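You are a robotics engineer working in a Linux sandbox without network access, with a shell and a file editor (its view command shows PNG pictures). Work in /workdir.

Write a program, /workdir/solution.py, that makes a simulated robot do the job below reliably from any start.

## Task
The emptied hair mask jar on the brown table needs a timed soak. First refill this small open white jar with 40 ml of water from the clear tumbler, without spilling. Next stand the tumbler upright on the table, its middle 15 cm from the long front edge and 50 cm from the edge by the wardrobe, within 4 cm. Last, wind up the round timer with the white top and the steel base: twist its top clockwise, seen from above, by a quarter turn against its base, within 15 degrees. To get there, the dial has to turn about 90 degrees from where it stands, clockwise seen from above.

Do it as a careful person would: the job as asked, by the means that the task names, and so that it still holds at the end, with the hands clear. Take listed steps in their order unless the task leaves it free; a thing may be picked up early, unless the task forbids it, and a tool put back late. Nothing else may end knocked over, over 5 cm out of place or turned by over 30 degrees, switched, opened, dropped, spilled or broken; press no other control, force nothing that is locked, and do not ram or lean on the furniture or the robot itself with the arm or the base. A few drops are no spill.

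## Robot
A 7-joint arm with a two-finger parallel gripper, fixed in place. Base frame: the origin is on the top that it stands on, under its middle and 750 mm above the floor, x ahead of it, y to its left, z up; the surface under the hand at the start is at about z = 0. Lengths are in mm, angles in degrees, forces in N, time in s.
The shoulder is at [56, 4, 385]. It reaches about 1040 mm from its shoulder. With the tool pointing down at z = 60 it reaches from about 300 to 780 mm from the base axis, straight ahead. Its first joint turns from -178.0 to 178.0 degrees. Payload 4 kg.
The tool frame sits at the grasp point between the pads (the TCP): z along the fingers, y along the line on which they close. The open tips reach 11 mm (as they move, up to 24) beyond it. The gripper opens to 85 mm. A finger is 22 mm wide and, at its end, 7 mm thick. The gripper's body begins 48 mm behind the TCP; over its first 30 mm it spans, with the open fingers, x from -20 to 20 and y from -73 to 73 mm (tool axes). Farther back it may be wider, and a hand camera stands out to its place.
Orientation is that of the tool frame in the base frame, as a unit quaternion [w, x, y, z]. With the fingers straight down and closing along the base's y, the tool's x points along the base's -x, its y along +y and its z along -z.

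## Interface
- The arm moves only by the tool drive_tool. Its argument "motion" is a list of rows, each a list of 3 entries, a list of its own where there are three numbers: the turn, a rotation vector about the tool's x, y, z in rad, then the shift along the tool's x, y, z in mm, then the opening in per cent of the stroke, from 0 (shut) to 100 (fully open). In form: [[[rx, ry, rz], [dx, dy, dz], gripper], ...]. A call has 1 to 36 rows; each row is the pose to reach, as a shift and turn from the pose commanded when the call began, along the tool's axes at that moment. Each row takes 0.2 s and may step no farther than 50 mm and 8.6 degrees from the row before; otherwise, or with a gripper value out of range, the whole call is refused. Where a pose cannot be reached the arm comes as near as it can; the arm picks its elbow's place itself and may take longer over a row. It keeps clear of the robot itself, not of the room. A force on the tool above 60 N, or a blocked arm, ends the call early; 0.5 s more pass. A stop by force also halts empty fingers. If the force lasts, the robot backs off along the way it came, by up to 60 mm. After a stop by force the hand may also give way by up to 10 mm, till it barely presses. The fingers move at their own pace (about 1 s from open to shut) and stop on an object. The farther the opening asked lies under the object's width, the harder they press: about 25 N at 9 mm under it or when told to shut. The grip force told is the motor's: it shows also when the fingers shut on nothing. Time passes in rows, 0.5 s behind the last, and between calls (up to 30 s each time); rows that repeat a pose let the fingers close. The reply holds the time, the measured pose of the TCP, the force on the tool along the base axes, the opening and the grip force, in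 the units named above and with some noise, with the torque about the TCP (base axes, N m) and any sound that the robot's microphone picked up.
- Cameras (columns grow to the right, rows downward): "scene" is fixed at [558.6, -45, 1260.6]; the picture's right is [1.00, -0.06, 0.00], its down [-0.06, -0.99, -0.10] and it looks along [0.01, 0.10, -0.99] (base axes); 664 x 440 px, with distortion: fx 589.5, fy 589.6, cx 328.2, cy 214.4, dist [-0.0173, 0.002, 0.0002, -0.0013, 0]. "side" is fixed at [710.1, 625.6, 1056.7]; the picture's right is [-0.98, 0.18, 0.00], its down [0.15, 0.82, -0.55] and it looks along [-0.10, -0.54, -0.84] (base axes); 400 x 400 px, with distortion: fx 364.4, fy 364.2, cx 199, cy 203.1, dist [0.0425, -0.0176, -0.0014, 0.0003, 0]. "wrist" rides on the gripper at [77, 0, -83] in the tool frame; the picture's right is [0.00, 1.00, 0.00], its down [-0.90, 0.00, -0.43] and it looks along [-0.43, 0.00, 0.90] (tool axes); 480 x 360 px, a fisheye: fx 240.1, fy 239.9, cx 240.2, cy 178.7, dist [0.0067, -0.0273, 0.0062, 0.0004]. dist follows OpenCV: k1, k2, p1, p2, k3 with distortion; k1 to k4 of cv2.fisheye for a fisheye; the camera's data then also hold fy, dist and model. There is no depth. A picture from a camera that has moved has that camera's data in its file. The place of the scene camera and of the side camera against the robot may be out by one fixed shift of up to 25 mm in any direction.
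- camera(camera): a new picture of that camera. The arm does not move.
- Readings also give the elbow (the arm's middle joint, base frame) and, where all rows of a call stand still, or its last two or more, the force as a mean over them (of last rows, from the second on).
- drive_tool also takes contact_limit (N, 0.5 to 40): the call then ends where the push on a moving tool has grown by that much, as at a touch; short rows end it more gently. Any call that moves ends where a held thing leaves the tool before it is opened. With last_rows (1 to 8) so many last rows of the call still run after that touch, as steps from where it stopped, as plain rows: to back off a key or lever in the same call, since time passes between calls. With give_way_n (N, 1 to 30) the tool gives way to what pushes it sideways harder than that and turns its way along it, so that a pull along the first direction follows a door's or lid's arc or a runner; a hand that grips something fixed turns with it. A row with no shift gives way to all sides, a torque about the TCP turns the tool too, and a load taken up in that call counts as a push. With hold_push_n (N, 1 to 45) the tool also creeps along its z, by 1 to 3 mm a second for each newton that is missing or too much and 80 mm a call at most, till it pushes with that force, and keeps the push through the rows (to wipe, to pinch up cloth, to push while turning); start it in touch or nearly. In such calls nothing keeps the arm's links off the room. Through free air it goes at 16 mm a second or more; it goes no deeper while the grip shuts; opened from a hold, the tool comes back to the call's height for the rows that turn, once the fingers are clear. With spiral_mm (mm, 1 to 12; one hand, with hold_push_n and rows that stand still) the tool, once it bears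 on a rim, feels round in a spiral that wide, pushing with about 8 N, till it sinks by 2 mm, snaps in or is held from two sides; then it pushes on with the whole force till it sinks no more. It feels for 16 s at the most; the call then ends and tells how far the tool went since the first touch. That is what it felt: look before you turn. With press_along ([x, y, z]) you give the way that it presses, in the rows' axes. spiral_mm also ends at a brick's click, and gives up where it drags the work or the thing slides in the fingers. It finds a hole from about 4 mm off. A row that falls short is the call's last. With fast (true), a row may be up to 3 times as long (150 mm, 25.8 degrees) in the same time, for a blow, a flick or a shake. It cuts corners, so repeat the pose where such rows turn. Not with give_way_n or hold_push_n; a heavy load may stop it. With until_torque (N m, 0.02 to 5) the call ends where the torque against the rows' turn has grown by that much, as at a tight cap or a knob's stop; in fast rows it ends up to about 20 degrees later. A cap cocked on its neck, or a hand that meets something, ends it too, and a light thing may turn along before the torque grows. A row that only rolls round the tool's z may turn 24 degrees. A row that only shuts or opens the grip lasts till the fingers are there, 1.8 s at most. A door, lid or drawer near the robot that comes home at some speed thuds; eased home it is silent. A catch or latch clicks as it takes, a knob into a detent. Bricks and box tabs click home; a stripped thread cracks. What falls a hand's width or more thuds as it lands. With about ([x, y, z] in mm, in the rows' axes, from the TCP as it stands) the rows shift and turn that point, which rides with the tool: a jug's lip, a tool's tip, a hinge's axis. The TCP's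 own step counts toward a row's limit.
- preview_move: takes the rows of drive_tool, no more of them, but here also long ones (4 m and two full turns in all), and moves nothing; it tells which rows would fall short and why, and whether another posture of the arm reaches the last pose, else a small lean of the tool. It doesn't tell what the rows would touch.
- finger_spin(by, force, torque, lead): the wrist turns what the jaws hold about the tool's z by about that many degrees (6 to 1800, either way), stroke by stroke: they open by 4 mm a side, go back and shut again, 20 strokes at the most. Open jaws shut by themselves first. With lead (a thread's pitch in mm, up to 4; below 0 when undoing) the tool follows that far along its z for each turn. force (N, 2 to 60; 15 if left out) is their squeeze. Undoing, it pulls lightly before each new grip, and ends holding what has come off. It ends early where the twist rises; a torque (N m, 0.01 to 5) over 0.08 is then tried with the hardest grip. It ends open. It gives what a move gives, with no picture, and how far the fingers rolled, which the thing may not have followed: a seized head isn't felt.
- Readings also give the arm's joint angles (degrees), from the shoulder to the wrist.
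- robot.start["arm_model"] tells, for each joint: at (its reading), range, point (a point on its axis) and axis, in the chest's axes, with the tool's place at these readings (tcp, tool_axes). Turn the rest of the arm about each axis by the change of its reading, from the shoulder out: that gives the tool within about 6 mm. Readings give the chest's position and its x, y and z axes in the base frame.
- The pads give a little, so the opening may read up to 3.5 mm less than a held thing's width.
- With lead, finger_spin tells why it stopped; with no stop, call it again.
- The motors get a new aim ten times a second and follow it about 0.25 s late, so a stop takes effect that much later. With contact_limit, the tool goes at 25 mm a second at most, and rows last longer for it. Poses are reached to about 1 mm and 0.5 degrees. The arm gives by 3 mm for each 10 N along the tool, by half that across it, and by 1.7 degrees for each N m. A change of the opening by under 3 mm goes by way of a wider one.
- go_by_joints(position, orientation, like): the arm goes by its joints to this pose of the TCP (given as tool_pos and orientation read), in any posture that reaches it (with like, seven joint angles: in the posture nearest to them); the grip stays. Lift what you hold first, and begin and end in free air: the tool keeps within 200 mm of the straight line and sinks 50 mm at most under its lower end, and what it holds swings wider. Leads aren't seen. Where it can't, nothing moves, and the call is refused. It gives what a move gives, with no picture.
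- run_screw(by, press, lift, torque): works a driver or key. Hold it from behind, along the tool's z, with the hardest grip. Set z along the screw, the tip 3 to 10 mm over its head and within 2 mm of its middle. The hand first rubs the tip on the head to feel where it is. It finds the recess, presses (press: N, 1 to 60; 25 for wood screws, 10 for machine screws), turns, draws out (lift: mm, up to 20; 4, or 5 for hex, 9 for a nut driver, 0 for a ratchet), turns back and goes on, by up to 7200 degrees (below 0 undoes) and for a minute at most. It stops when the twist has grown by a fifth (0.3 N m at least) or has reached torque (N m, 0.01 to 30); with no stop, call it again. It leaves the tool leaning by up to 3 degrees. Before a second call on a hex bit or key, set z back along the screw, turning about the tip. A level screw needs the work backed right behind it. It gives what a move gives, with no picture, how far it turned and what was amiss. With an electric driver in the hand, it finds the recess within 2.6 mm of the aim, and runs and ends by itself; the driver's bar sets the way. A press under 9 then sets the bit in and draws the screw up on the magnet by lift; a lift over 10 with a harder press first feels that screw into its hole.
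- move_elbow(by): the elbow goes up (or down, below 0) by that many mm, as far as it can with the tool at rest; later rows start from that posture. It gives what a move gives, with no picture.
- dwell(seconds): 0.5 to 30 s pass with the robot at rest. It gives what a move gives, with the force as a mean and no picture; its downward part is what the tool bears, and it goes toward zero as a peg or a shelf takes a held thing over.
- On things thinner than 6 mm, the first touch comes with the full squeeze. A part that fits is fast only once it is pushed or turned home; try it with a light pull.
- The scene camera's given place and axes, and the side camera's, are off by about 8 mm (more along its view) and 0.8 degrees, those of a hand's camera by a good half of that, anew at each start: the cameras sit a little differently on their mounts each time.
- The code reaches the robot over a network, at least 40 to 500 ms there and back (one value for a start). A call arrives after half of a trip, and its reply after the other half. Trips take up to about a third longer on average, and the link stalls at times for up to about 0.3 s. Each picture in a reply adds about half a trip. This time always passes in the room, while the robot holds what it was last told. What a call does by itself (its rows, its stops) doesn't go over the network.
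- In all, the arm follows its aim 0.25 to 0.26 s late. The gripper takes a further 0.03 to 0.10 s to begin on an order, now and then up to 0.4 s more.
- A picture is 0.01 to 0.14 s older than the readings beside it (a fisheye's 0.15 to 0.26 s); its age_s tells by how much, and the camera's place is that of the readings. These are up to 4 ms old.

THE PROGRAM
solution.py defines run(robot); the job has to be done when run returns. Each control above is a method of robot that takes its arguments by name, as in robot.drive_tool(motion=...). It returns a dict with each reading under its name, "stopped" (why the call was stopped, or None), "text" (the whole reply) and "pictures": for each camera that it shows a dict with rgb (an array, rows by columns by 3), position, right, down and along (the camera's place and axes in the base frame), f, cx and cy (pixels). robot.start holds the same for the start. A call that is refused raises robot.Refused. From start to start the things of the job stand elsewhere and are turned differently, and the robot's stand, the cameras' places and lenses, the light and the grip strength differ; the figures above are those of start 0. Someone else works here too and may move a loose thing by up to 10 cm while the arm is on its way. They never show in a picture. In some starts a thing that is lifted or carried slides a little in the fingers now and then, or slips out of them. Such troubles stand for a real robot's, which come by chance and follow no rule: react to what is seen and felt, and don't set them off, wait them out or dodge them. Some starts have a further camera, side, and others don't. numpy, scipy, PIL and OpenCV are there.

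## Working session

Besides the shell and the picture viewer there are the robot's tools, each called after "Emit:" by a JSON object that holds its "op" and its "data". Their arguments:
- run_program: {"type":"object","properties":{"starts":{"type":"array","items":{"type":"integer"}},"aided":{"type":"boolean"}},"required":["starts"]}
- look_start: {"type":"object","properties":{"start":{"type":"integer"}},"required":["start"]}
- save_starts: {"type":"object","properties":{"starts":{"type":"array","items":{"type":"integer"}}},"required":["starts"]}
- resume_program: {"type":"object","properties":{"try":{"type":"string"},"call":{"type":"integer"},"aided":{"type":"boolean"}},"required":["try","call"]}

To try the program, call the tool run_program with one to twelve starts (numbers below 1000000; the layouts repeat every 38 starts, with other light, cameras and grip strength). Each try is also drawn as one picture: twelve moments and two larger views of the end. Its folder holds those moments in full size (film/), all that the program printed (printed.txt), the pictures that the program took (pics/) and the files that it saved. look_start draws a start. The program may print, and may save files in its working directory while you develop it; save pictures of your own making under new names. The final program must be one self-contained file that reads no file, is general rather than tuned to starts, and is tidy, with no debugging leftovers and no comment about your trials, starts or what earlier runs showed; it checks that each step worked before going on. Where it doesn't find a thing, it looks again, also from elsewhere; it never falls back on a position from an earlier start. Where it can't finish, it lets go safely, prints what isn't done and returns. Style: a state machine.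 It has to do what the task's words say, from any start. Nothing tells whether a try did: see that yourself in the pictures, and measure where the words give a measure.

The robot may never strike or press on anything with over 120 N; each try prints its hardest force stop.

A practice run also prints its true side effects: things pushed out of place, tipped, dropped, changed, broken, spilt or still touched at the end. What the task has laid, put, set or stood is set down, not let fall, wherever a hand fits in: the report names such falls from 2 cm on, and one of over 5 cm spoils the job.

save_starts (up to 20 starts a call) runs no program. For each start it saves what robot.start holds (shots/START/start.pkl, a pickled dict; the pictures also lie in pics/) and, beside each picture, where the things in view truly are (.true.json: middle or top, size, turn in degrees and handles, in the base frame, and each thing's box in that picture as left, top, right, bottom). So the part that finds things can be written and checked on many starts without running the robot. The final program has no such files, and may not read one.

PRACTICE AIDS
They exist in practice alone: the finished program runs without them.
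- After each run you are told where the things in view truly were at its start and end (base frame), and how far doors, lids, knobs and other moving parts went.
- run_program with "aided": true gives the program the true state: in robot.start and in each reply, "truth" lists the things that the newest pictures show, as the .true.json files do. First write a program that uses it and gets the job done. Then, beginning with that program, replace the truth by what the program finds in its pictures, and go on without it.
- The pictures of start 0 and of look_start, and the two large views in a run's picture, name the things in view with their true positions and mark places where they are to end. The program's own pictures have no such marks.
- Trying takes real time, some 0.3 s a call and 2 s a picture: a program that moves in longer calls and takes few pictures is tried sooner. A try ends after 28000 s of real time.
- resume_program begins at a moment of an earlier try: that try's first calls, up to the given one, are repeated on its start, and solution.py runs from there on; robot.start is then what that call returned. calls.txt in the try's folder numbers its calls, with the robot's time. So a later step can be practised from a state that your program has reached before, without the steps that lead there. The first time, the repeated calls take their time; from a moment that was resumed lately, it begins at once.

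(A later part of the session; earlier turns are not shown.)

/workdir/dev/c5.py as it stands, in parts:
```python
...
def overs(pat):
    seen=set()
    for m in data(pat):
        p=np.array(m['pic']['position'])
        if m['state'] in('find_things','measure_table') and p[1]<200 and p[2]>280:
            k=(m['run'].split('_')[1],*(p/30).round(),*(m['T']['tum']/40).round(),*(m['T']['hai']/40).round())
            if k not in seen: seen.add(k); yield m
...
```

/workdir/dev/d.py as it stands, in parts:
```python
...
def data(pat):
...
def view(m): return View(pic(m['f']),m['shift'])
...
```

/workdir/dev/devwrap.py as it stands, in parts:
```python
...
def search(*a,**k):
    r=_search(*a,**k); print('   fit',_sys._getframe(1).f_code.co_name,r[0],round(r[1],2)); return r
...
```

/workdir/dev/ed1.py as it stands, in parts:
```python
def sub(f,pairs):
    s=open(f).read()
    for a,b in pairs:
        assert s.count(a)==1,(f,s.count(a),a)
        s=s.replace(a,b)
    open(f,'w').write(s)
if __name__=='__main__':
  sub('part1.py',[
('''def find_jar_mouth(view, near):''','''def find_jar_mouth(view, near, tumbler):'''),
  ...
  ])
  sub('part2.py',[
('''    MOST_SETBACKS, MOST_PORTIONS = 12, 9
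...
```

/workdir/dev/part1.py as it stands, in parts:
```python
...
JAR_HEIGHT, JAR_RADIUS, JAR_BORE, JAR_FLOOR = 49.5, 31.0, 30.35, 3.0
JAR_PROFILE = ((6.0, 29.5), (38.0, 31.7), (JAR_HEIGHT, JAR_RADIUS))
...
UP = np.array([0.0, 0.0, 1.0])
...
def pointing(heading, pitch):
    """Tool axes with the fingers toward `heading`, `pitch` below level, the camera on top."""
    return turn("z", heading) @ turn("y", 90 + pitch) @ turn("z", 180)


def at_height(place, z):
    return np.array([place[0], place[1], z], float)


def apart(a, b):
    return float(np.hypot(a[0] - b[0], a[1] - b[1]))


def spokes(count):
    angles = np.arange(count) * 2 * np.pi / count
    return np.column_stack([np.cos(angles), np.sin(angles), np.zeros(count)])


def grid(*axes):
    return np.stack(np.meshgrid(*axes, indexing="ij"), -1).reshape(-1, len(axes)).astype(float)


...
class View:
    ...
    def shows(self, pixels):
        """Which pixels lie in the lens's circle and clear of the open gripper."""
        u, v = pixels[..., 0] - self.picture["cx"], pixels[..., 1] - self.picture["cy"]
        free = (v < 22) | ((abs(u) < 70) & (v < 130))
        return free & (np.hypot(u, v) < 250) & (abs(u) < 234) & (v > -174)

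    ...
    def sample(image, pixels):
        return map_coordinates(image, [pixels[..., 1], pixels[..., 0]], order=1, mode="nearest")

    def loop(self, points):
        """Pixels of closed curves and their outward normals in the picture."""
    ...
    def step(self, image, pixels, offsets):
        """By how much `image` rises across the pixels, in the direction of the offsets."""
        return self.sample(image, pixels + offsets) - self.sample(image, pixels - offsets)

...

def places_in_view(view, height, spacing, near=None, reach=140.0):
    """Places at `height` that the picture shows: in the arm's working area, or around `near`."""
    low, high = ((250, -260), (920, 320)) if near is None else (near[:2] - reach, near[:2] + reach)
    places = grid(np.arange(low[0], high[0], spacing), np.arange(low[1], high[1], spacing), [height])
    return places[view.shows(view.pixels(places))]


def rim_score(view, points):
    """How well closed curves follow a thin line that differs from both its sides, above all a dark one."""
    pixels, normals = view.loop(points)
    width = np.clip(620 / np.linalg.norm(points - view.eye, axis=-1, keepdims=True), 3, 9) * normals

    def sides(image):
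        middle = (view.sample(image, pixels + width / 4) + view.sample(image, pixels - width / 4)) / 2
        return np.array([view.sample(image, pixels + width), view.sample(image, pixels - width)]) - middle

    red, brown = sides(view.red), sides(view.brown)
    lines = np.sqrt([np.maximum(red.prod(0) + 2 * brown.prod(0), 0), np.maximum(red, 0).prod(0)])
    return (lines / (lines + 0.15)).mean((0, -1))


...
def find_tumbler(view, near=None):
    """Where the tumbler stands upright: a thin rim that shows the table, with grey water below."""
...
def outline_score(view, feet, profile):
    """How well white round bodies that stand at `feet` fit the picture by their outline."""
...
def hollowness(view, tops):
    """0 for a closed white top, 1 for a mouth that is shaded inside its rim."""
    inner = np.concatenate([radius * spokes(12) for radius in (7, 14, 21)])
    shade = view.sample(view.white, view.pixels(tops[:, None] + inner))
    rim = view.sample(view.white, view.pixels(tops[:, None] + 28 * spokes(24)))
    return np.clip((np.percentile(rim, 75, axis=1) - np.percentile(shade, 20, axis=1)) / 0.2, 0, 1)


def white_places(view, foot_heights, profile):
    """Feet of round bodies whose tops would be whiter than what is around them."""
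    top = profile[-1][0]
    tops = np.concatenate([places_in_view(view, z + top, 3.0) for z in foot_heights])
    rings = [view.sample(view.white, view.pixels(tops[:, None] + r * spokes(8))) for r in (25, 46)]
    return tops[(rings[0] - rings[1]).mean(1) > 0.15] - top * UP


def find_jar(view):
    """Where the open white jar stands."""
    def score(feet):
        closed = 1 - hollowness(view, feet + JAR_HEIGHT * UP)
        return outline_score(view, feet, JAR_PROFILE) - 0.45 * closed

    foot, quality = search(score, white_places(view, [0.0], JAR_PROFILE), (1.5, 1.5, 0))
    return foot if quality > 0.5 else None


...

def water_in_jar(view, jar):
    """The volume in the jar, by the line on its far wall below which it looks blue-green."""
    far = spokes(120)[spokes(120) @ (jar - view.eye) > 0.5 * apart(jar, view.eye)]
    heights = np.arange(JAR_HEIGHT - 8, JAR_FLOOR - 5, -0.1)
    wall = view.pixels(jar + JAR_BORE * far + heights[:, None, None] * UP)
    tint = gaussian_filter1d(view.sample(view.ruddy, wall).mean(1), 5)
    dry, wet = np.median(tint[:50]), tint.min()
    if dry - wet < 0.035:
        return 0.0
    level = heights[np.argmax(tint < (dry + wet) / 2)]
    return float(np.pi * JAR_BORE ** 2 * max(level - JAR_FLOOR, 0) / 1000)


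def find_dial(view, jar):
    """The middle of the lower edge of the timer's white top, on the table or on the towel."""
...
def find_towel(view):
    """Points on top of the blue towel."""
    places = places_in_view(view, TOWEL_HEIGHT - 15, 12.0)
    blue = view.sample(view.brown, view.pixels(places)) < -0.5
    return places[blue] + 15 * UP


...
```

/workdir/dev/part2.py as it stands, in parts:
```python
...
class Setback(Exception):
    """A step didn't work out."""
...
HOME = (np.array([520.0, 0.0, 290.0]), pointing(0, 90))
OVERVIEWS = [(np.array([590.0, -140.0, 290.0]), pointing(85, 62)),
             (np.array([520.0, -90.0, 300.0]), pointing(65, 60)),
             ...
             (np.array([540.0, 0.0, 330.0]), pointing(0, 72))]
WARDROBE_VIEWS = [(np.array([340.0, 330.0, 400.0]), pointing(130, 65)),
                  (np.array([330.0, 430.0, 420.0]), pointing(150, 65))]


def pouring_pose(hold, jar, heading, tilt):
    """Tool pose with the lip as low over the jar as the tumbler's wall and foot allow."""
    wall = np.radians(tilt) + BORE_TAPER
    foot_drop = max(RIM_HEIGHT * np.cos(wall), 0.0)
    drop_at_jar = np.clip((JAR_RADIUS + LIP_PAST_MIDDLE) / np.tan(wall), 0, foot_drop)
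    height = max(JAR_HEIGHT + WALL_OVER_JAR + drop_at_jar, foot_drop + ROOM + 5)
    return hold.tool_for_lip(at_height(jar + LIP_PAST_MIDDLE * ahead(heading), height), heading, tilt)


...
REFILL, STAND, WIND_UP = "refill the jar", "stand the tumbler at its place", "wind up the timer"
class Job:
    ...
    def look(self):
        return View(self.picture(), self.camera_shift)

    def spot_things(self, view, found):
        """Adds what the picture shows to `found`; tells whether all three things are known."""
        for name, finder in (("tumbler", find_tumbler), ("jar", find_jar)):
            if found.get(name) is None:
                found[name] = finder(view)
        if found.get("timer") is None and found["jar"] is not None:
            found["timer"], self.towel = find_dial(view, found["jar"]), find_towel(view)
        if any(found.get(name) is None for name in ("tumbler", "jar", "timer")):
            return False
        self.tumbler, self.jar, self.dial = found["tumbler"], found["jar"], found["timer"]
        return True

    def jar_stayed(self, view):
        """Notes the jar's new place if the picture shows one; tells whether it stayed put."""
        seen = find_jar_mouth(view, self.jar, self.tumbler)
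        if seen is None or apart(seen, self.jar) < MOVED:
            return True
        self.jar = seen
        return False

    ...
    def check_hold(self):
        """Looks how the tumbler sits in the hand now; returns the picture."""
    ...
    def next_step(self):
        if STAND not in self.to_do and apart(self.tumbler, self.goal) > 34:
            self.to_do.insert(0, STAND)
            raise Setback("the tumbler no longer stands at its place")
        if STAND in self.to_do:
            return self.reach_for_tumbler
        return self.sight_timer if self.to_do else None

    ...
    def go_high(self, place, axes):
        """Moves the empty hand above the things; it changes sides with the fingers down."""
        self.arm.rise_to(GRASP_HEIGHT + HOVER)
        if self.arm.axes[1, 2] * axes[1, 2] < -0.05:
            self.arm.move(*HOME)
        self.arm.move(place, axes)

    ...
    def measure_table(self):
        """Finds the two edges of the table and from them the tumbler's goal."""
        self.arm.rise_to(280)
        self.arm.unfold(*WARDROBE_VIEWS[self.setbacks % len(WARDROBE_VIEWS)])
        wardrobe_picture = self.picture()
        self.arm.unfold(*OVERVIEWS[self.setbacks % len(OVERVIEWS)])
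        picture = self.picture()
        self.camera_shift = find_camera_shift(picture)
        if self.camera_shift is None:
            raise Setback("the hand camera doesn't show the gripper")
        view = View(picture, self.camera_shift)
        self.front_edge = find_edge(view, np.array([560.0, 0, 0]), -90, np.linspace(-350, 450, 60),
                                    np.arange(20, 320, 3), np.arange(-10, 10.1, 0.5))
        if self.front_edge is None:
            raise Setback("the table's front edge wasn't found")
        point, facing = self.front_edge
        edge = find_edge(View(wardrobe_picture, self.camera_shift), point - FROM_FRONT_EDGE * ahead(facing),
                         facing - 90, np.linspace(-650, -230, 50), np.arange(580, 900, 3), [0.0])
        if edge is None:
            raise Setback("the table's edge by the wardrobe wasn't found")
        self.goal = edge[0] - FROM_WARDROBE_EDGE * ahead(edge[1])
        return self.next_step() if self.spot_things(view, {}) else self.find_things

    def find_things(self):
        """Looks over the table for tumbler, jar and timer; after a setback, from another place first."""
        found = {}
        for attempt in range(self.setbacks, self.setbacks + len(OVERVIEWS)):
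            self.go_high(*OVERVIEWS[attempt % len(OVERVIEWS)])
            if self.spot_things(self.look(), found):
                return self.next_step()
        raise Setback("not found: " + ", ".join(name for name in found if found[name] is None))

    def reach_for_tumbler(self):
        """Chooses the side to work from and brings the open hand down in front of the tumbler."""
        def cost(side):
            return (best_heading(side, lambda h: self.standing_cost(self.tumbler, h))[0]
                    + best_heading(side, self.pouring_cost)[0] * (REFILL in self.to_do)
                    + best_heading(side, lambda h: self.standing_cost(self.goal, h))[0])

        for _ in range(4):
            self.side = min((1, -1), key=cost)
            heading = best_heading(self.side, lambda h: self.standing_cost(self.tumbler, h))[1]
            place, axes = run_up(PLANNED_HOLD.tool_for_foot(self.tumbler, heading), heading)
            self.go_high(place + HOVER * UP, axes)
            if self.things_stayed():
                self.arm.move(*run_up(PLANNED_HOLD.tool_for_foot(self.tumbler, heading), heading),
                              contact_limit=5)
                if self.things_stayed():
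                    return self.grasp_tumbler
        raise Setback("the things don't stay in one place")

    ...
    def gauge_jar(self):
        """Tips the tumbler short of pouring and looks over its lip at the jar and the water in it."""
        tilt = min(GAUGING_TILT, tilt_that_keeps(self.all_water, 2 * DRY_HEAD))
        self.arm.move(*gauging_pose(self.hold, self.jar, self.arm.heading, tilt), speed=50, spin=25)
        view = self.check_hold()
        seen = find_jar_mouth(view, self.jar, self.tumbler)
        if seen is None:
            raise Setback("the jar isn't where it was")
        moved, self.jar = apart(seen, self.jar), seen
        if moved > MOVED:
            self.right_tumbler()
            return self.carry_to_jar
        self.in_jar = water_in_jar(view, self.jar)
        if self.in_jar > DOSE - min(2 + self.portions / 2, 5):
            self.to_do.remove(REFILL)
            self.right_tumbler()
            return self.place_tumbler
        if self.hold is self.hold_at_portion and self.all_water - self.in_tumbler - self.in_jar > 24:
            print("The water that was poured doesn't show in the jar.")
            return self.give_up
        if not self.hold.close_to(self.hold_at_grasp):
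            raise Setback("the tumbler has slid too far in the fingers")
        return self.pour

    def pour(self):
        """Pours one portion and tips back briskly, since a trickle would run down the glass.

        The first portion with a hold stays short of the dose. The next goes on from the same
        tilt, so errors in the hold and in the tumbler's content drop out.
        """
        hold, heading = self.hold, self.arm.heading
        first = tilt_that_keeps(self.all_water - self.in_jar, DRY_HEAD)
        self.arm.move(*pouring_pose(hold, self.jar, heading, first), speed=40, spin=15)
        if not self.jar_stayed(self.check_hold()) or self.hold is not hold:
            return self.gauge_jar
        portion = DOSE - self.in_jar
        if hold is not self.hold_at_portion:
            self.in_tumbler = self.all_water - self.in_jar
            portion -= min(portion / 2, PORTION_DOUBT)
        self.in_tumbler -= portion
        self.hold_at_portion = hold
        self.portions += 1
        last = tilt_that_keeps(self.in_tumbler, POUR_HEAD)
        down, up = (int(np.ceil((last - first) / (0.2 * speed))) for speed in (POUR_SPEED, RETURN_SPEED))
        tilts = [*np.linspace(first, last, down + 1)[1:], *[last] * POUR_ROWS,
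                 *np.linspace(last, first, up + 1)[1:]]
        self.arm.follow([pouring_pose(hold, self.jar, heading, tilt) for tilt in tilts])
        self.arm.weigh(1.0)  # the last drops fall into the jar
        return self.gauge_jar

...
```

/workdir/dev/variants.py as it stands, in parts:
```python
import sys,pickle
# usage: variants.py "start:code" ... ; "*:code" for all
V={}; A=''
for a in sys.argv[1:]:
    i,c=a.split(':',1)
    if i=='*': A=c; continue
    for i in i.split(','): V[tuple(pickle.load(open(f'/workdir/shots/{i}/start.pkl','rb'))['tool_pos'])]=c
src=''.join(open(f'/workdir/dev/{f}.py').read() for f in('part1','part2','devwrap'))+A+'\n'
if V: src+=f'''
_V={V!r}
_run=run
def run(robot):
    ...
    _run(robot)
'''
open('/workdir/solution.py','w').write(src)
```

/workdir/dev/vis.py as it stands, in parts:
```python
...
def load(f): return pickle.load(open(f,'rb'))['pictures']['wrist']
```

View /workdir/pics/m.png

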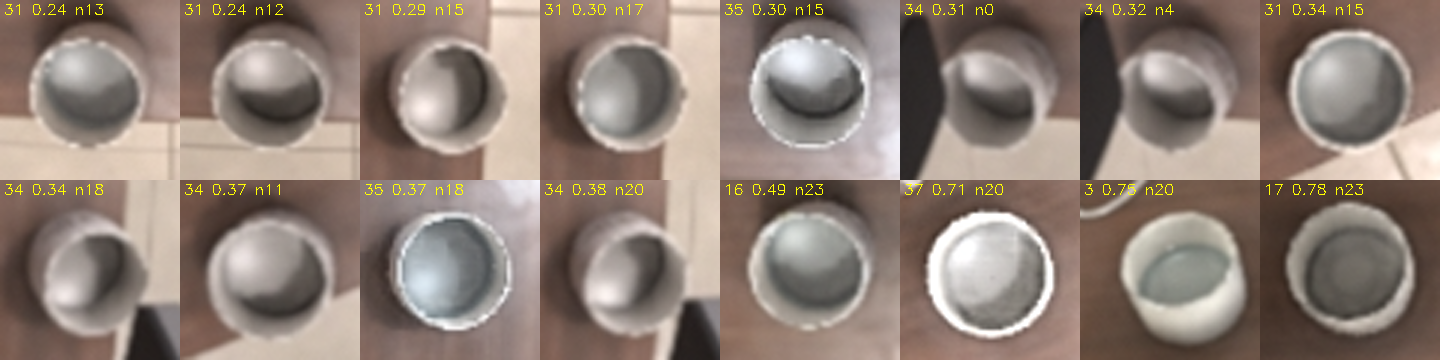

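```bash
cd /workdir/dev; cat > c7.py <<'E'
from c5 import *
around=spokes(48)
def ridge(v,f,w):
    px,n=v.loop(f[:,None]+JAR_HEIGHT*UP+(JAR_RADIUS-.8)*around)
    c=v.sample(v.white,px); return (np.tanh((c-v.sample(v.white,px+w*n))/.25)+np.tanh((c-v.sample(v.white,px-w*n))/.25)).mean(1)/2
def one(m):
    v=view(m); t=at_height(m['T']['hai'],0); out=[]
    g=white_places(v,[0.],JAR_PROFILE); d=np.linalg.norm(g-t,axis=1)
    for a_,b_,w in CFG:
        def score(f):
            closed=1-hollowness(v,f+JAR_HEIGHT*UP)
            return a_*outline_score(v,f,JAR_PROFILE)-.45*closed+b_*ridge(v,f,w)
        a=search(score,g[d<12],(1.5,1.5,0),2); b=search(score,g[d>40],(1.5,1.5,0))
        out.append((a[1],b[1] if apart(b[0],t)>20 else 0,apart(a[0],t) if a[0] is not None else 99,apart(b[0],m['T']['tum']),*b[0][:2]))
    return out
CFG=[(0,1,3),(.5,.7,3),(.5,.7,4),(.7,.5,3)]
if __name__=='__main__':
    M=list(overs('0[01][0789]*')); R=np.array(Pool().map(one,M)); print(len(M))
    for i,c in enumerate(CFG):
        r=R[:,i]; print(c,'true',np.sort(r[:,0])[[0,1,2,3,4,5,8,12,20,50]],'false',np.sort(r[:,1])[-4:],'margin',np.sort(r[:,0]-r[:,1])[:4],'err',np.sort(r[:,2])[-3:].round(),r[r[:,1].argmax(),3:].round())
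    T=[];F=[]
    for m in data('00[89]*'):
        if m['state']=='pour':
            v=view(m); j=at_height(m['jar'],0); s=lambda f:ridge(v,f,3); sp=np.arange(-4,4.1,1); G=grid(sp,sp,[0])
            T.append(s(j+G).max()); F+=[s(j+o+G).max() for o in (70*v.tool_axes[:,1],-70*v.tool_axes[:,1],40*v.tool_axes[:,1])]
    print(np.sort(T)[:8],np.sort(F)[-8:],len(T))
E
time python c7.py
```

```text
102
(0, 1, 3) true [0.41 0.43 0.54 0.55 0.56 0.57 0.58 0.62 0.69 0.81] false [0.43 0.43 0.45 0.45] margin [0.18 0.19 0.22 0.25] err [6. 7. 8.] [ 23. 358.   8.]
(0.5, 0.7, 3) true [0.39 0.4  0.47 0.48 0.51 0.54 0.57 0.67 0.78 0.92] false [0.35 0.35 0.36 0.37] margin [0.16 0.17 0.26 0.27] err [5. 7. 7.] [ 24. 405.  39.]
(0.5, 0.7, 4) true [0.45 0.45 0.48 0.48 0.55 0.55 0.58 0.67 0.84 0.97] false [0.39 0.39 0.39 0.4 ] margin [0.17 0.18 0.25 0.26] err [6. 7. 8.] [ 24. 405.  39.]
(0.7, 0.5, 3) true [0.35 0.36 0.4  0.4  0.46 0.48 0.51 0.61 0.79 0.9 ] false [0.34 0.34 0.36 0.36] margin [0.14 0.15 0.17 0.17] err [5. 7. 7.] [  3. 455.   9.]
[0.24 0.27 0.27 0.29 0.3  0.31 0.32 0.34] [0.06 0.06 0.06 0.07 0.07 0.07 0.07 0.08] 72
real	0m43.510s
user	1m18.316s
sys	0m4.117s
```

```bash
cd /workdir/dev; cat > ed4.py <<'E'
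from ed1 import sub
s=open('part1.py').read()
old=s[s.index('def find_jar(view):'):s.index('def water_in_jar')]
sub('part1.py',[(old,'''def mouth_score(view, feet):
    """How well the bright rims of jars that stand at `feet` fit; they show even against the light."""
    pixels, normals = view.loop(feet[:, None] + JAR_HEIGHT * UP + (JAR_RADIUS - 0.8) * spokes(48))
    inside, rim, outside = (view.sample(view.white, pixels + w * normals) for w in (-3.5, 0, 3.5))
    return (np.tanh((rim - inside) / 0.25) + np.tanh((rim - outside) / 0.25)).mean(1) / 2


def find_jar(view):
    """Where the open white jar stands."""
    def score(feet):
        closed = 1 - hollowness(view, feet + JAR_HEIGHT * UP)
        return 0.5 * outline_score(view, feet, JAR_PROFILE) + 0.7 * mouth_score(view, feet) - 0.45 * closed

    foot, quality = search(score, white_places(view, [0.0], JAR_PROFILE), (1.5, 1.5, 0))
    return foot if quality > 0.52 else None


def find_jar_mouth(view, near, tumbler):
    """Where the jar stands, from close by. The tumbler is left out: its water has a bright shore too."""
    feet = places_in_view(view, JAR_HEIGHT, 1.5, near) - JAR_HEIGHT * UP
    feet = feet[np.linalg.norm(feet - tumbler, axis=1) > 55]
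    foot, quality = search(lambda f: mouth_score(view, f), feet, (1, 1, 0), seeds=3)
    if quality < 0.42:
        return None
    light, far = np.exp(view.white), spokes(48) @ (foot - view.eye) > -0.4 * apart(foot, view.eye)

    def sharpness(feet):
        pixels, normals = view.loop(feet[:, None] + JAR_HEIGHT * UP + JAR_RADIUS * spokes(48))
        return view.step(light, pixels, -0.7 * normals)[:, far].mean(1)

    span = np.arange(-2, 2.1, 0.5)
    return search(sharpness, foot + grid(span, span, [0]), (0.3, 0.3, 0), seeds=1)[0]


def jar_shows_at(view, foot):
    """Whether the jar's rim shows at this very place, if only in part or through the glass."""
    span = np.arange(-4, 5)
    return mouth_score(view, foot + grid(span, span, [0])).max() > 0.14


''')])
E
python ed4.py; cat > c8.py <<'E'
from d import *
from multiprocessing import Pool
def one(m):
    v=view(m); t=at_height(m['T']['hai'],0); tum=m['tumbler'] if m['state'] in('gauge_jar','pour') else at_height(m['T']['tum'],0)
    g=places_in_view(v,JAR_HEIGHT,1.5,t)-JAR_HEIGHT*UP; g=g[np.linalg.norm(g-tum,axis=1)>55]; d=np.linalg.norm(g-t,axis=1)
    s=lambda f:mouth_score(v,f)
    a=search(s,g[d<10],(1,1,0),1); b=search(s,g[d>20],(1,1,0),3); sp=np.arange(-4,5); G=grid(sp,sp,[0])
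    return a[1],b[1] if b[0] is not None and apart(b[0],t)>14 else 0,apart(a[0],t) if a[0] is not None else 0,s(m['jar']+G).max(),max(s(t+o*v.tool_axes[:,1]+G).max() for o in(-70,-30,30,70)),apart(b[0],tum) if b[0] is not None else 0
if __name__=='__main__':
  A=[m for m in data(sys.argv[1]) if m['jar'] is not None and apart(m['jar'],m['T']['hai'])<12]
  for st in('reach_for_tumbler','grasp_tumbler','carry_to_jar','gauge_jar','pour','place_tumbler'):
    M=[m for m in A if m['state']==st and (st!='place_tumbler' or 'things_stayed' in m['ch'])]; R=np.array(Pool().map(one,M)); w=R[:,1].argmax()
    print(st,len(M),'true',np.percentile(R[:,0],[0,5,25,50]),'false',np.sort(R[:,1])[-4:],M[w]['run'],M[w]['i'],R[w,5].round(),'err',R[R[:,0]>.42,2].max().round(1),*((R[:,3].min().round(2),R[:,4].max().round(2)) if st=='pour' else ()))
E
time python c8.py '0[01][089]*'
```

```text
reach_for_tumbler 80 true [-1.    0.38  0.5   0.6 ] false [0.43 0.45 0.46 0.47] 010_start28 6 163.0 err 6.2
grasp_tumbler 38 true [0.38 0.46 0.61 0.66] false [0.31 0.31 0.35 0.38] 010_start28 7 170.0 err 5.2
carry_to_jar 35 true [0.37 0.4  0.5  0.56] false [0.35 0.37 0.42 0.43] 010_start28 8 161.0 err 2.6
gauge_jar 130 true [0.52 0.62 0.73 0.78] false [0.36 0.37 0.37 0.37] 010_start28 11 184.0 err 2.8
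pour 94 true [0.24 0.34 0.5  0.58] false [0.25 0.25 0.27 0.27] 009_start20 14 83.0 err 2.4 0.24 0.1
place_tumbler 33 true [-1.   -1.    0.47  0.7 ] false [0.42 0.42 0.42 0.42] 008_start14 29 127.0 err 7.5
real	1m4.802s
user	1m49.695s
sys	0m14.042s
```

```bash
cd /workdir/dev; cat > ed5.py <<'E'
from ed1 import sub
s=open('part1.py').read()
sub('part1.py',[(s[s.index('def places_in_view'):s.index('def rim_score')],'''def places_in_view(view, height, spacing, near=None, reach=125.0):
    """Places at `height` that the picture shows: in the arm's working area, or around `near`."""
    low, high = ((250, -260), (920, 320)) if near is None else (near[:2] - reach, near[:2] + reach)
    places = grid(np.arange(low[0], high[0], spacing), np.arange(low[1], high[1], spacing), [height])
    if near is not None:
        places = places[np.linalg.norm((places - near)[:, :2], axis=1) < reach]
    return places[view.shows(view.pixels(places))]


''')])
s=open('part2.py').read()
sub('part2.py',[
(s[s.index('OVERVIEWS = '):s.index('\n\ndef pouring_pose')],'''WARDROBE_VIEWS = [(np.array([340.0, 330.0, 400.0]), pointing(130, 65)),
                  (np.array([330.0, 430.0, 420.0]), pointing(150, 65))]
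FRONT_VIEWS = [(np.array([590.0, -140.0, 290.0]), pointing(85, 62)),
               (np.array([520.0, -90.0, 300.0]), pointing(65, 60)),
               (np.array([480.0, -150.0, 330.0]), pointing(90, 66))]
OVERVIEWS = [(np.array([540.0, -235.0, 260.0]), pointing(80, 50)), FRONT_VIEWS[0],
             (np.array([440.0, -190.0, 250.0]), pointing(60, 52)), FRONT_VIEWS[1]]
'''),
(s[s.index('    def spot_things'):s.index('    def jar_stayed')],'''    def spot_things(self, view):
        """Notes where the picture shows tumbler, jar and timer; returns the names of the others."""
        tumbler, jar, dial = find_tumbler(view), find_jar(view), None
        if tumbler is not None:
            self.tumbler = tumbler
        if jar is not None:
            self.jar = jar
        if self.jar is not None:
            dial = find_dial(view, self.jar)
        if dial is not None:
            self.dial, self.towel = dial, find_towel(view)
        return {name for name, place in (("tumbler", tumbler), ("jar", jar), ("timer", dial)) if place is None}

'''),
("OVERVIEWS[self.setbacks % len(OVERVIEWS)]","FRONT_VIEWS[self.setbacks % len(FRONT_VIEWS)]"),
("return self.next_step() if self.spot_things(view, {}) else self.find_things","return self.find_things if self.spot_things(view) else self.next_step()"),
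(s[s.index('    def find_things'):s.index('    def reach_for_tumbler')],'''    def find_things(self):
        """Looks over the table for what is still needed; after a setback, from another place first."""
        missing = {"tumbler", "jar", "timer"} if STAND in self.to_do else {"timer"}
        for attempt in range(self.setbacks, self.setbacks + len(OVERVIEWS)):
            self.go_high(*OVERVIEWS[attempt % len(OVERVIEWS)])
            missing &= self.spot_things(self.look())
            if not missing:
                return self.next_step()
        raise Setback("not found: " + ", ".join(sorted(missing)))

'''),
('''            print("The water that was poured doesn't show in the jar.")
            return self.give_up
''','''            raise Setback("the jar shows far less than was to be poured")
'''),
('''        if not self.jar_stayed(self.check_hold()) or self.hold is not hold:
            return self.gauge_jar
''','''        view = self.check_hold()
        if not self.jar_stayed(view) or self.hold is not hold:
            return self.gauge_jar
        if not jar_shows_at(view, self.jar):
            raise Setback("the jar doesn't show under the lip")
'''),
])
E
python ed5.py; python variants.py "*:WEIGH=0" "33:Job.MOST_STEPS=6" "31:nudge('measure_table','setbacks',2)" "35:nudge('measure_table','setbacks',2);nudge('pour','jar',-60,20,0)" "28:nudge('measure_table','setbacks',1);nudge('grasp_tumbler','tumbler',30,0,0)"; python - <<'E'
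import json,glob,numpy as np
o=[]
for s in range(38):
    T={x['name']:x['centre'] for f in glob.glob(f'/workdir/shots/{s}/pics/*.true.json') for x in (lambda d:d if isinstance(d,list) else d.get('things',d.get('truth')))(json.load(open(f))) if 'centre' in x}
    e=T['dial'][1]-140; o.append((round(T['hair mask jar'][1]-e),round(T['tumbler'][1]-e),s))
print(sorted(o)[:6],sorted(o,key=lambda x:x[1])[:4])
E
```

```text
[(28, 179, 27), (32, 172, 31), (32, 200, 34), (56, 168, 8), (68, 182, 5), (69, 198, 17)] [(192, 63, 3), (167, 68, 28), (204, 82, 7), (181, 85, 12)]
```

Emit:
{"op": "run_program", "data": {"starts": [28,31,33,34,35,37,38,39], "aided": true}}

```text
start 28: the program ran to its end; ended at 249 s after 119 calls; force stops 0; side effects: none; picture: runs/011_start28/film.png
truly, at the start (base frame, mm): tumbler middle [553.0, -82.0, 46.0], turned 174.0 degrees; hair mask jar middle [545.0, 17.0, 25.0], turned -3.0 degrees; table front strip top [510.0, -22.0, 0.0], turned 0.0 degrees; dial middle [770.0, -10.0, 103.0], turned to 0.0 degrees (shut 0.0, open 355.0); kitchen timer middle [770.0, -10.0, 72.0], turned 0.0 degrees
truly, at the end (base frame, mm): tumbler middle [383.0, 4.0, 46.0], turned 171.0 degrees; hair mask jar middle [545.0, 18.0, 25.0], turned -3.0 degrees; table front strip top [510.0, -22.0, 0.0], turned 0.0 degrees; dial middle [777.0, -4.0, 103.0], turned to 90.5 degrees (shut 0.0, open 355.0); kitchen timer middle [777.0, -4.0, 72.0], turned -1.0 degrees; folded hand towel middle [777.0, -6.0, 27.0], turned -1.0 degrees; charging plug middle [405.0, 174.0, 3.0], turned -129.0 degrees
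truly, parts that move: dial turns from 0 (shut) to 355 (open) degrees: 0 at the start, 0 to 92.6 on the way, 90.5 at the end; trinket box lid turns from 0 (shut) to 105 (open) degrees: -0 at the start, -0 to -0 on the way, -0 at the end; card wallet flap turns from 0 (shut) to 170 (open) degrees: -0 at the start, -0 to -0 on the way, -0 at the end; sticker booklet cover turns from 0 (shut) to 180 (open) degrees: -0 at the start, -0 to -0 on the way, -0 at the end; radio tuning knob turns from 0 (shut) to 270 (open) degrees: 0 at the start, 0 to 0 on the way, 0 at the end; radio volume knob turns from 0 (shut) to 270 (open) degrees: 0 at the start, 0 to 0 on the way, 0 at the end; orange hair clip jaw turns from 0 (shut) to 26 (open) degrees: -0 at the start, -0 to -0 on the way, -0 at the end; pin box lid turns from 0 (shut) to 115 (open) degrees: -0 at the start, -0 to -0 on the way, -0 at the end

start 31: the program ran to its end; ended at 150 s after 79 calls; force stops 0; side effects: none; picture: runs/011_start31/film.png
truly, at the start (base frame, mm): tumbler middle [456.0, 72.0, 46.0], turned 147.0 degrees; hair mask jar middle [527.0, -68.0, 25.0], turned -109.0 degrees; table front strip top [510.0, 28.0, 0.0], turned 0.0 degrees; dial middle [770.0, 40.0, 103.0], turned to 0.0 degrees (shut 0.0, open 355.0); kitchen timer middle [770.0, 40.0, 72.0], turned 0.0 degrees; charging plug middle [405.0, 224.0, 3.0], turned -129.0 degrees; folded hand towel middle [770.0, 40.0, 27.0], turned 0.0 degrees; dressing comb middle [728.0, 270.0, 3.0], turned 71.0 degrees; orange hair clip jaw middle [687.0, 339.0, 8.0], turned to -0.0 degrees (shut 0.0, open 26.0); orange hair clip middle [685.0, 338.0, 1.0], turned 29.0 degrees; charging cable middle [523.0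, 401.0, 12.0]
truly, at the end (base frame, mm): tumbler middle [387.0, 51.0, 46.0], turned 132.0 degrees; hair mask jar middle [527.0, -68.0, 25.0], turned -109.0 degrees; table front strip top [510.0, 28.0, 0.0], turned 0.0 degrees; dial middle [772.0, 41.0, 103.0], turned to 89.2 degrees (shut 0.0, open 355.0); kitchen timer middle [772.0, 41.0, 72.0], turned -2.0 degrees
truly, parts that move: dial turns from 0 (shut) to 355 (open) degrees: 0 at the start, 0 to 91 on the way, 89.2 at the end; orange hair clip jaw turns from 0 (shut) to 26 (open) degrees: -0 at the start, -0 to -0 on the way, -0 at the end; trinket box lid turns from 0 (shut) to 105 (open) degrees: -0 at the start, -0 to -0 on the way, -0 at the end; card wallet flap turns from 0 (shut) to 170 (open) degrees: -0 at the start, -0 to -0 on the way, -0 at the end; sticker booklet cover turns from 0 (shut) to 180 (open) degrees: -0 at the start, -0 to -0 on the way, -0 at the end; radio tuning knob turns from 0 (shut) to 270 (open) degrees: 0 at the start, 0 to 0 on the way, 0 at the end; radio volume knob turns from 0 (shut) to 270 (open) degrees: 0 at the start, 0 to 0 on the way, 0 at the end; right arm of the glasses turns from 0 (shut) to 78 (open) degrees: -0 at the start, -0 to -0 on the way, -0 at the end

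start 33: the program ran to its end; ended at 80 s after 39 calls; force stops 0; side effects: none; picture: runs/011_start33/film.png
truly, at the start (base frame, mm): tumbler middle [502.0, 65.0, 46.0], turned 163.0 degrees; hair mask jar middle [492.0, -33.0, 25.0], turned 99.0 degrees; table front strip top [510.0, -22.0, 0.0], turned 0.0 degrees; dial middle [770.0, -10.0, 103.0], turned to 0.0 degrees (shut 0.0, open 355.0); charging plug middle [405.0, 174.0, 3.0], turned -129.0 degrees; phone middle [297.0, 246.0, 5.0], turned -129.0 degrees; card wallet flap middle [480.0, 497.0, 119.0], turned to -0.0 degrees (shut 0.0, open 170.0); charging cable middle [523.0, 351.0, 12.0]; card wallet middle [480.0, 497.0, 112.0], turned 54.0 degrees; trinket box lid middle [436.0, 543.0, 154.0], turned to -0.0 degrees (shut 0.0, open 105.0); folded notice middle [206.0, 173.0, 15.0], its own corners [[242.0, 90.0, 0.0], [258.0, 110.0, 57.0], [134.0, 211.0, 57.0], [117.0, 191.0, 0.0]], 53% lying open; radio tuning knob middle [455.0, 431.0, 27.0], turned to 0.0 degrees (shut 0.0, open 270.0); sticker booklet cover middle [457.0, 529.0, 108.0], turned to -0.0 degrees (shut 0.0, open 180.0); trinket box middle [436.0, 543.0, 127.0], turned 54.0 degrees; sticker booklet middle [457.0, 529.0, 106.0], turned 54.0 degrees; radio volume knob middle [474.0, 457.0, 27.0], turned to 0.0 degrees (shut 0.0, open 270.0)
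truly, at the end (base frame, mm): tumbler middle [486.0, 57.0, 46.0], turned 142.0 degrees; hair mask jar middle [492.0, -33.0, 25.0], turned 99.0 degrees; table front strip top [510.0, -22.0, 0.0], turned 0.0 degrees; dial middle [770.0, -10.0, 103.0], turned to 0.0 degrees (shut 0.0, open 355.0); charging plug middle [405.0, 174.0, 3.0], turned -129.0 degrees; phone middle [297.0, 246.0, 5.0], turned -129.0 degrees; charging cable middle [523.0, 351.0, 12.0]; orange hair clip jaw middle [687.0, 289.0, 8.0], turned to -0.0 degrees (shut 0.0, open 26.0); orange hair clip middle [685.0, 288.0, 1.0], turned 29.0 degrees; folded notice middle [206.0, 173.0, 15.0], its own corners [[242.0, 90.0, 0.0], [258.0, 110.0, 57.0], [134.0, 211.0, 57.0], [117.0, 191.0, 0.0]], 53% lying open; dressing comb middle [728.0, 220.0, 3.0], turned 71.0 degrees; kitchen timer middle [770.0, -10.0, 72.0], turned 0.0 degrees; radio tuning knob middle [455.0, 431.0, 27.0], turned to 0.0 degrees (shut 0.0, open 270.0); folded hand towel middle [770.0, -10.0, 27.0], turned 0.0 degrees; radio volume knob middle [474.0, 457.0, 27.0], turned to 0.0 degrees (shut 0.0, open 270.0); card wallet flap middle [480.0, 497.0, 119.0], turned to -0.0 degrees (shut 0.0, open 170.0)
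truly, parts that move: dial turns from 0 (shut) to 355 (open) degrees: 0 at the start, 0 to 0 on the way, 0 at the end; card wallet flap turns from 0 (shut) to 170 (open) degrees: -0 at the start, -0 to -0 on the way, -0 at the end; trinket box lid turns from 0 (shut) to 105 (open) degrees: -0 at the start, -0 to -0 on the way, -0 at the end; radio tuning knob turns from 0 (shut) to 270 (open) degrees: 0 at the start, 0 to 0 on the way, 0 at the end; sticker booklet cover turns from 0 (shut) to 180 (open) degrees: -0 at the start, -0 to -0 on the way, -0 at the end; radio volume knob turns from 0 (shut) to 270 (open) degrees: 0 at the start, 0 to 0 on the way, 0 at the end; orange hair clip jaw turns from 0 (shut) to 26 (open) degrees: -0 at the start, -0 to -0 on the way, -0 at the end; right arm of the glasses turns from 0 (shut) to 78 (open) degrees: -0 at the start, -0 to -0 on the way, -0 at the end

start 34: the program ran to its end; ended at 156 s after 79 calls; force stops 0; side effects: none; picture: runs/011_start34/film.png
truly, at the start (base frame, mm): tumbler middle [515.0, 50.0, 46.0], turned -43.0 degrees; hair mask jar middle [470.0, -118.0, 25.0], turned 107.0 degrees; table front strip top [510.0, -22.0, 0.0], turned 0.0 degrees; dial middle [770.0, -10.0, 103.0], turned to 0.0 degrees (shut 0.0, open 355.0); kitchen timer middle [770.0, -10.0, 72.0], turned 0.0 degrees; folded hand towel middle [770.0, -10.0, 27.0], turned 0.0 degrees
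truly, at the end (base frame, mm): tumbler middle [392.0, -2.0, 46.0], turned -68.0 degrees; hair mask jar middle [470.0, -118.0, 25.0], turned 107.0 degrees; table front strip top [510.0, -22.0, 0.0], turned 0.0 degrees; dial middle [770.0, -10.0, 103.0], turned to 90.4 degrees (shut 0.0, open 355.0); kitchen timer middle [770.0, -10.0, 72.0], turned -1.0 degrees; folded hand towel middle [770.0, -10.0, 27.0], turned 0.0 degrees
truly, parts that move: dial turns from 0 (shut) to 355 (open) degrees: 0 at the start, 0 to 92.1 on the way, 90.4 at the end; trinket box lid turns from 0 (shut) to 105 (open) degrees: -0 at the start, -0 to -0 on the way, -0 at the end; card wallet flap turns from 0 (shut) to 170 (open) degrees: -0 at the start, -0 to -0 on the way, -0 at the end; sticker booklet cover turns from 0 (shut) to 180 (open) degrees: -0 at the start, -0 to -0 on the way, -0 at the end; radio tuning knob turns from 0 (shut) to 270 (open) degrees: 0 at the start, 0 to 0 on the way, 0 at the end; radio volume knob turns from 0 (shut) to 270 (open) degrees: 0 at the start, 0 to 0 on the way, 0 at the end; orange hair clip jaw turns from 0 (shut) to 26 (open) degrees: -0 at the start, -0 to -0 on the way, -0 at the end; right arm of the glasses turns from 0 (shut) to 78 (open) degrees: -0 at the start, -0 to -0 on the way, -0 at the end

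start 35: the program ran to its end; ended at 160 s after 85 calls; force stops 0; side effects: none; picture: runs/011_start35/film.png
truly, at the start (base frame, mm): tumbler middle [489.0, 55.0, 46.0], turned -112.0 degrees; hair mask jar middle [556.0, -74.0, 25.0], turned -45.0 degrees; table front strip top [510.0, -22.0, 0.0], turned 0.0 degrees; dial middle [770.0, -10.0, 103.0], turned to 0.0 degrees (shut 0.0, open 355.0); card wallet flap middle [480.0, 497.0, 119.0], turned to -0.0 degrees (shut 0.0, open 170.0); card wallet middle [480.0, 497.0, 112.0], turned 54.0 degrees; charging plug middle [405.0, 174.0, 3.0], turned -129.0 degrees; trinket box lid middle [436.0, 543.0, 154.0], turned to -0.0 degrees (shut 0.0, open 105.0); charging cable middle [523.0, 351.0, 12.0]; radio tuning knob middle [455.0, 431.0, 27.0], turned to 0.0 degrees (shut 0.0, open 270.0); phone middle [297.0, 246.0, 5.0], turned -129.0 degrees; sticker booklet cover middle [457.0, 529.0, 108.0], turned to -0.0 degrees (shut 0.0, open 180.0); sticker booklet middle [457.0, 529.0, 106.0], turned 54.0 degrees; trinket box middle [436.0, 543.0, 127.0], turned 54.0 degrees; radio volume knob middle [474.0, 457.0, 27.0], turned to 0.0 degrees (shut 0.0, open 270.0); hand towel middle [458.0, 560.0, 89.0], its own corners [[560.0, 594.0, 85.0], [451.0, 455.0, 81.0], [470.0, 447.0, 93.0], [572.0, 568.0, 65.0]], 20% lying open
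truly, at the end (base frame, mm): tumbler middle [385.0, 1.0, 46.0], turned -142.0 degrees; hair mask jar middle [556.0, -74.0, 25.0], turned -45.0 degrees; table front strip top [510.0, -22.0, 0.0], turned 0.0 degrees; dial middle [771.0, -10.0, 103.0], turned to 90.8 degrees (shut 0.0, open 355.0); kitchen timer middle [771.0, -10.0, 72.0], turned 0.0 degrees; folded hand towel middle [770.0, -10.0, 27.0], turned 0.0 degrees; charging plug middle [405.0, 174.0, 3.0], turned -129.0 degrees
truly, parts that move: dial turns from 0 (shut) to 355 (open) degrees: 0 at the start, 0 to 92.5 on the way, 90.8 at the end; card wallet flap turns from 0 (shut) to 170 (open) degrees: -0 at the start, -0 to -0 on the way, -0 at the end; trinket box lid turns from 0 (shut) to 105 (open) degrees: -0 at the start, -0 to -0 on the way, -0 at the end; radio tuning knob turns from 0 (shut) to 270 (open) degrees: 0 at the start, 0 to 0 on the way, 0 at the end; sticker booklet cover turns from 0 (shut) to 180 (open) degrees: -0 at the start, -0 to -0 on the way, -0 at the end; radio volume knob turns from 0 (shut) to 270 (open) degrees: 0 at the start, 0 to 0 on the way, 0 at the end; orange hair clip jaw turns from 0 (shut) to 26 (open) degrees: -0 at the start, -0 to -0 on the way, -0 at the end; pin box lid turns from 0 (shut) to 115 (open) degrees: -0 at the start, -0 to -0 on the way, -0 at the end

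start 37: the program ran to its end; ended at 174 s after 79 calls; force stops 0; side effects: none; picture: runs/011_start37/film.png
truly, at the start (base frame, mm): tumbler middle [470.0, 70.0, 46.0], turned 0.0 degrees; hair mask jar middle [500.0, -31.0, 25.0], turned -133.0 degrees; table front strip top [510.0, -22.0, 0.0], turned 0.0 degrees; dial middle [770.0, -10.0, 103.0], turned to 0.0 degrees (shut 0.0, open 355.0); trinket box lid middle [436.0, 543.0, 154.0], turned to -0.0 degrees (shut 0.0, open 105.0); card wallet flap middle [480.0, 497.0, 119.0], turned to -0.0 degrees (shut 0.0, open 170.0); card wallet middle [480.0, 497.0, 112.0], turned 54.0 degrees; trinket box middle [436.0, 543.0, 127.0], turned 54.0 degrees; sticker booklet cover middle [457.0, 529.0, 108.0], turned to -0.0 degrees (shut 0.0, open 180.0); sticker booklet middle [457.0, 529.0, 106.0], turned 54.0 degrees; radio tuning knob middle [455.0, 431.0, 27.0], turned to 0.0 degrees (shut 0.0, open 270.0); radio volume knob middle [474.0, 457.0, 27.0], turned to 0.0 degrees (shut 0.0, open 270.0); phone middle [297.0, 246.0, 5.0], turned -129.0 degrees; hand towel middle [458.0, 560.0, 89.0], its own corners [[560.0, 594.0, 85.0], [451.0, 455.0, 81.0], [470.0, 447.0, 93.0], [572.0, 568.0, 65.0]], 20% lying open; charging cable middle [523.0, 351.0, 12.0]; charging plug middle [405.0, 174.0, 3.0], turned -129.0 degrees
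truly, at the end (base frame, mm): tumbler middle [389.0, 0.0, 46.0], turned -31.0 degrees; hair mask jar middle [500.0, -31.0, 25.0], turned -133.0 degrees; table front strip top [510.0, -22.0, 0.0], turned 0.0 degrees; dial middle [772.0, -11.0, 103.0], turned to 89.3 degrees (shut 0.0, open 355.0); kitchen timer middle [772.0, -11.0, 72.0], turned -2.0 degrees; folded hand towel middle [770.0, -10.0, 27.0], turned 0.0 degrees
truly, parts that move: dial turns from 0 (shut) to 355 (open) degrees: 0 at the start, 0 to 91.4 on the way, 89.3 at the end; trinket box lid turns from 0 (shut) to 105 (open) degrees: -0 at the start, -0 to -0 on the way, -0 at the end; card wallet flap turns from 0 (shut) to 170 (open) degrees: -0 at the start, -0 to -0 on the way, -0 at the end; sticker booklet cover turns from 0 (shut) to 180 (open) degrees: -0 at the start, -0 to -0 on the way, -0 at the end; radio tuning knob turns from 0 (shut) to 270 (open) degrees: 0 at the start, 0 to 0 on the way, 0 at the end; radio volume knob turns from 0 (shut) to 270 (open) degrees: 0 at the start, 0 to 0 on the way, 0 at the end; orange hair clip jaw turns from 0 (shut) to 26 (open) degrees: -0 at the start, -0 to -0 on the way, -0 at the end; right arm of the glasses turns from 0 (shut) to 78 (open) degrees: -0 at the start, -0 to -0 on the way, -0 at the end

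start 38: the program ran to its end; ended at 142 s after 77 calls; force stops 0; side effects: none; picture: runs/011_start38/film.png
truly, at the start (base frame, mm): tumbler middle [455.0, 58.0, 46.0], turned -126.0 degrees; hair mask jar middle [582.0, 50.0, 25.0], turned 150.0 degrees; table front strip top [510.0, 28.0, 0.0], turned 0.0 degrees; dial middle [770.0, 40.0, 103.0], turned to 0.0 degrees (shut 0.0, open 355.0); kitchen timer middle [770.0, 40.0, 72.0], turned 0.0 degrees; folded hand towel middle [770.0, 40.0, 27.0], turned 0.0 degrees; charging plug middle [405.0, 224.0, 3.0], turned -129.0 degrees; dressing comb middle [728.0, 270.0, 3.0], turned 71.0 degrees
truly, at the end (base frame, mm): tumbler middle [388.0, 52.0, 46.0], turned -116.0 degrees; hair mask jar middle [582.0, 50.0, 25.0], turned 150.0 degrees; table front strip top [510.0, 28.0, 0.0], turned 0.0 degrees; dial middle [771.0, 40.0, 103.0], turned to 93.3 degrees (shut 0.0, open 355.0); kitchen timer middle [771.0, 40.0, 72.0], turned 2.0 degrees; folded hand towel middle [770.0, 40.0, 27.0], turned 0.0 degrees
truly, parts that move: dial turns from 0 (shut) to 355 (open) degrees: 0 at the start, 0 to 95.5 on the way, 93.3 at the end; trinket box lid turns from 0 (shut) to 105 (open) degrees: -0 at the start, -0 to -0 on the way, -0 at the end; card wallet flap turns from 0 (shut) to 170 (open) degrees: -0 at the start, -0 to -0 on the way, -0 at the end; sticker booklet cover turns from 0 (shut) to 180 (open) degrees: -0 at the start, -0 to -0 on the way, -0 at the end; radio tuning knob turns from 0 (shut) to 270 (open) degrees: 0 at the start, 0 to 0 on the way, 0 at the end; radio volume knob turns from 0 (shut) to 270 (open) degrees: 0 at the start, 0 to 0 on the way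, 0 at the end; orange hair clip jaw turns from 0 (shut) to 26 (open) degrees: -0 at the start, -0 to -0 on the way, -0 at the end; pin box lid turns from 0 (shut) to 115 (open) degrees: -0 at the start, -0 to -0 on the way, -0 at the end

start 39: the program ran to its end; ended at 158 s after 79 calls; force stops 0; side effects: none; picture: runs/011_start39/film.png
truly, at the start (base frame, mm): tumbler middle [462.0, 23.0, 46.0], turned -71.0 degrees; hair mask jar middle [573.0, -35.0, 25.0], turned 94.0 degrees; table front strip top [510.0, -22.0, 0.0], turned 0.0 degrees; dial middle [770.0, -10.0, 103.0], turned to 0.0 degrees (shut 0.0, open 355.0); card wallet flap middle [480.0, 497.0, 119.0], turned to -0.0 degrees (shut 0.0, open 170.0); trinket box lid middle [436.0, 543.0, 154.0], turned to -0.0 degrees (shut 0.0, open 105.0); card wallet middle [480.0, 497.0, 112.0], turned 54.0 degrees; trinket box middle [436.0, 543.0, 127.0], turned 54.0 degrees; sticker booklet cover middle [457.0, 529.0, 108.0], turned to -0.0 degrees (shut 0.0, open 180.0); sticker booklet middle [457.0, 529.0, 106.0], turned 54.0 degrees; radio tuning knob middle [455.0, 431.0, 27.0], turned to 0.0 degrees (shut 0.0, open 270.0); phone middle [297.0, 246.0, 5.0], turned -129.0 degrees; radio volume knob middle [474.0, 457.0, 27.0], turned to 0.0 degrees (shut 0.0, open 270.0); charging cable middle [523.0, 351.0, 12.0]; charging plug middle [405.0, 174.0, 3.0], turned -129.0 degrees; hand towel middle [458.0, 560.0, 89.0], its own corners [[560.0, 594.0, 85.0], [451.0, 455.0, 81.0], [470.0, 447.0, 93.0], [572.0, 568.0, 65.0]], 20% lying open
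truly, at the end (base frame, mm): tumbler middle [388.0, 1.0, 46.0], turned -85.0 degrees; hair mask jar middle [573.0, -35.0, 25.0], turned 94.0 degrees; table front strip top [510.0, -22.0, 0.0], turned 0.0 degrees; dial middle [770.0, -10.0, 103.0], turned to 90.8 degrees (shut 0.0, open 355.0); kitchen timer middle [770.0, -10.0, 72.0], turned -1.0 degrees; folded hand towel middle [770.0, -10.0, 27.0], turned 0.0 degrees
truly, parts that move: dial turns from 0 (shut) to 355 (open) degrees: 0 at the start, 0 to 92.9 on the way, 90.8 at the end; card wallet flap turns from 0 (shut) to 170 (open) degrees: -0 at the start, -0 to -0 on the way, -0 at the end; trinket box lid turns from 0 (shut) to 105 (open) degrees: -0 at the start, -0 to -0 on the way, -0 at the end; sticker booklet cover turns from 0 (shut) to 180 (open) degrees: -0 at the start, -0 to -0 on the way, -0 at the end; radio tuning knob turns from 0 (shut) to 270 (open) degrees: 0 at the start, 0 to 0 on the way, 0 at the end; radio volume knob turns from 0 (shut) to 270 (open) degrees: 0 at the start, 0 to 0 on the way, 0 at the end; orange hair clip jaw turns from 0 (shut) to 26 (open) degrees: -0 at the start, -0 to -0 on the way, -0 at the end; pin box lid turns from 0 (shut) to 115 (open) degrees: -0 at the start, -0 to -0 on the way, -0 at the end
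```

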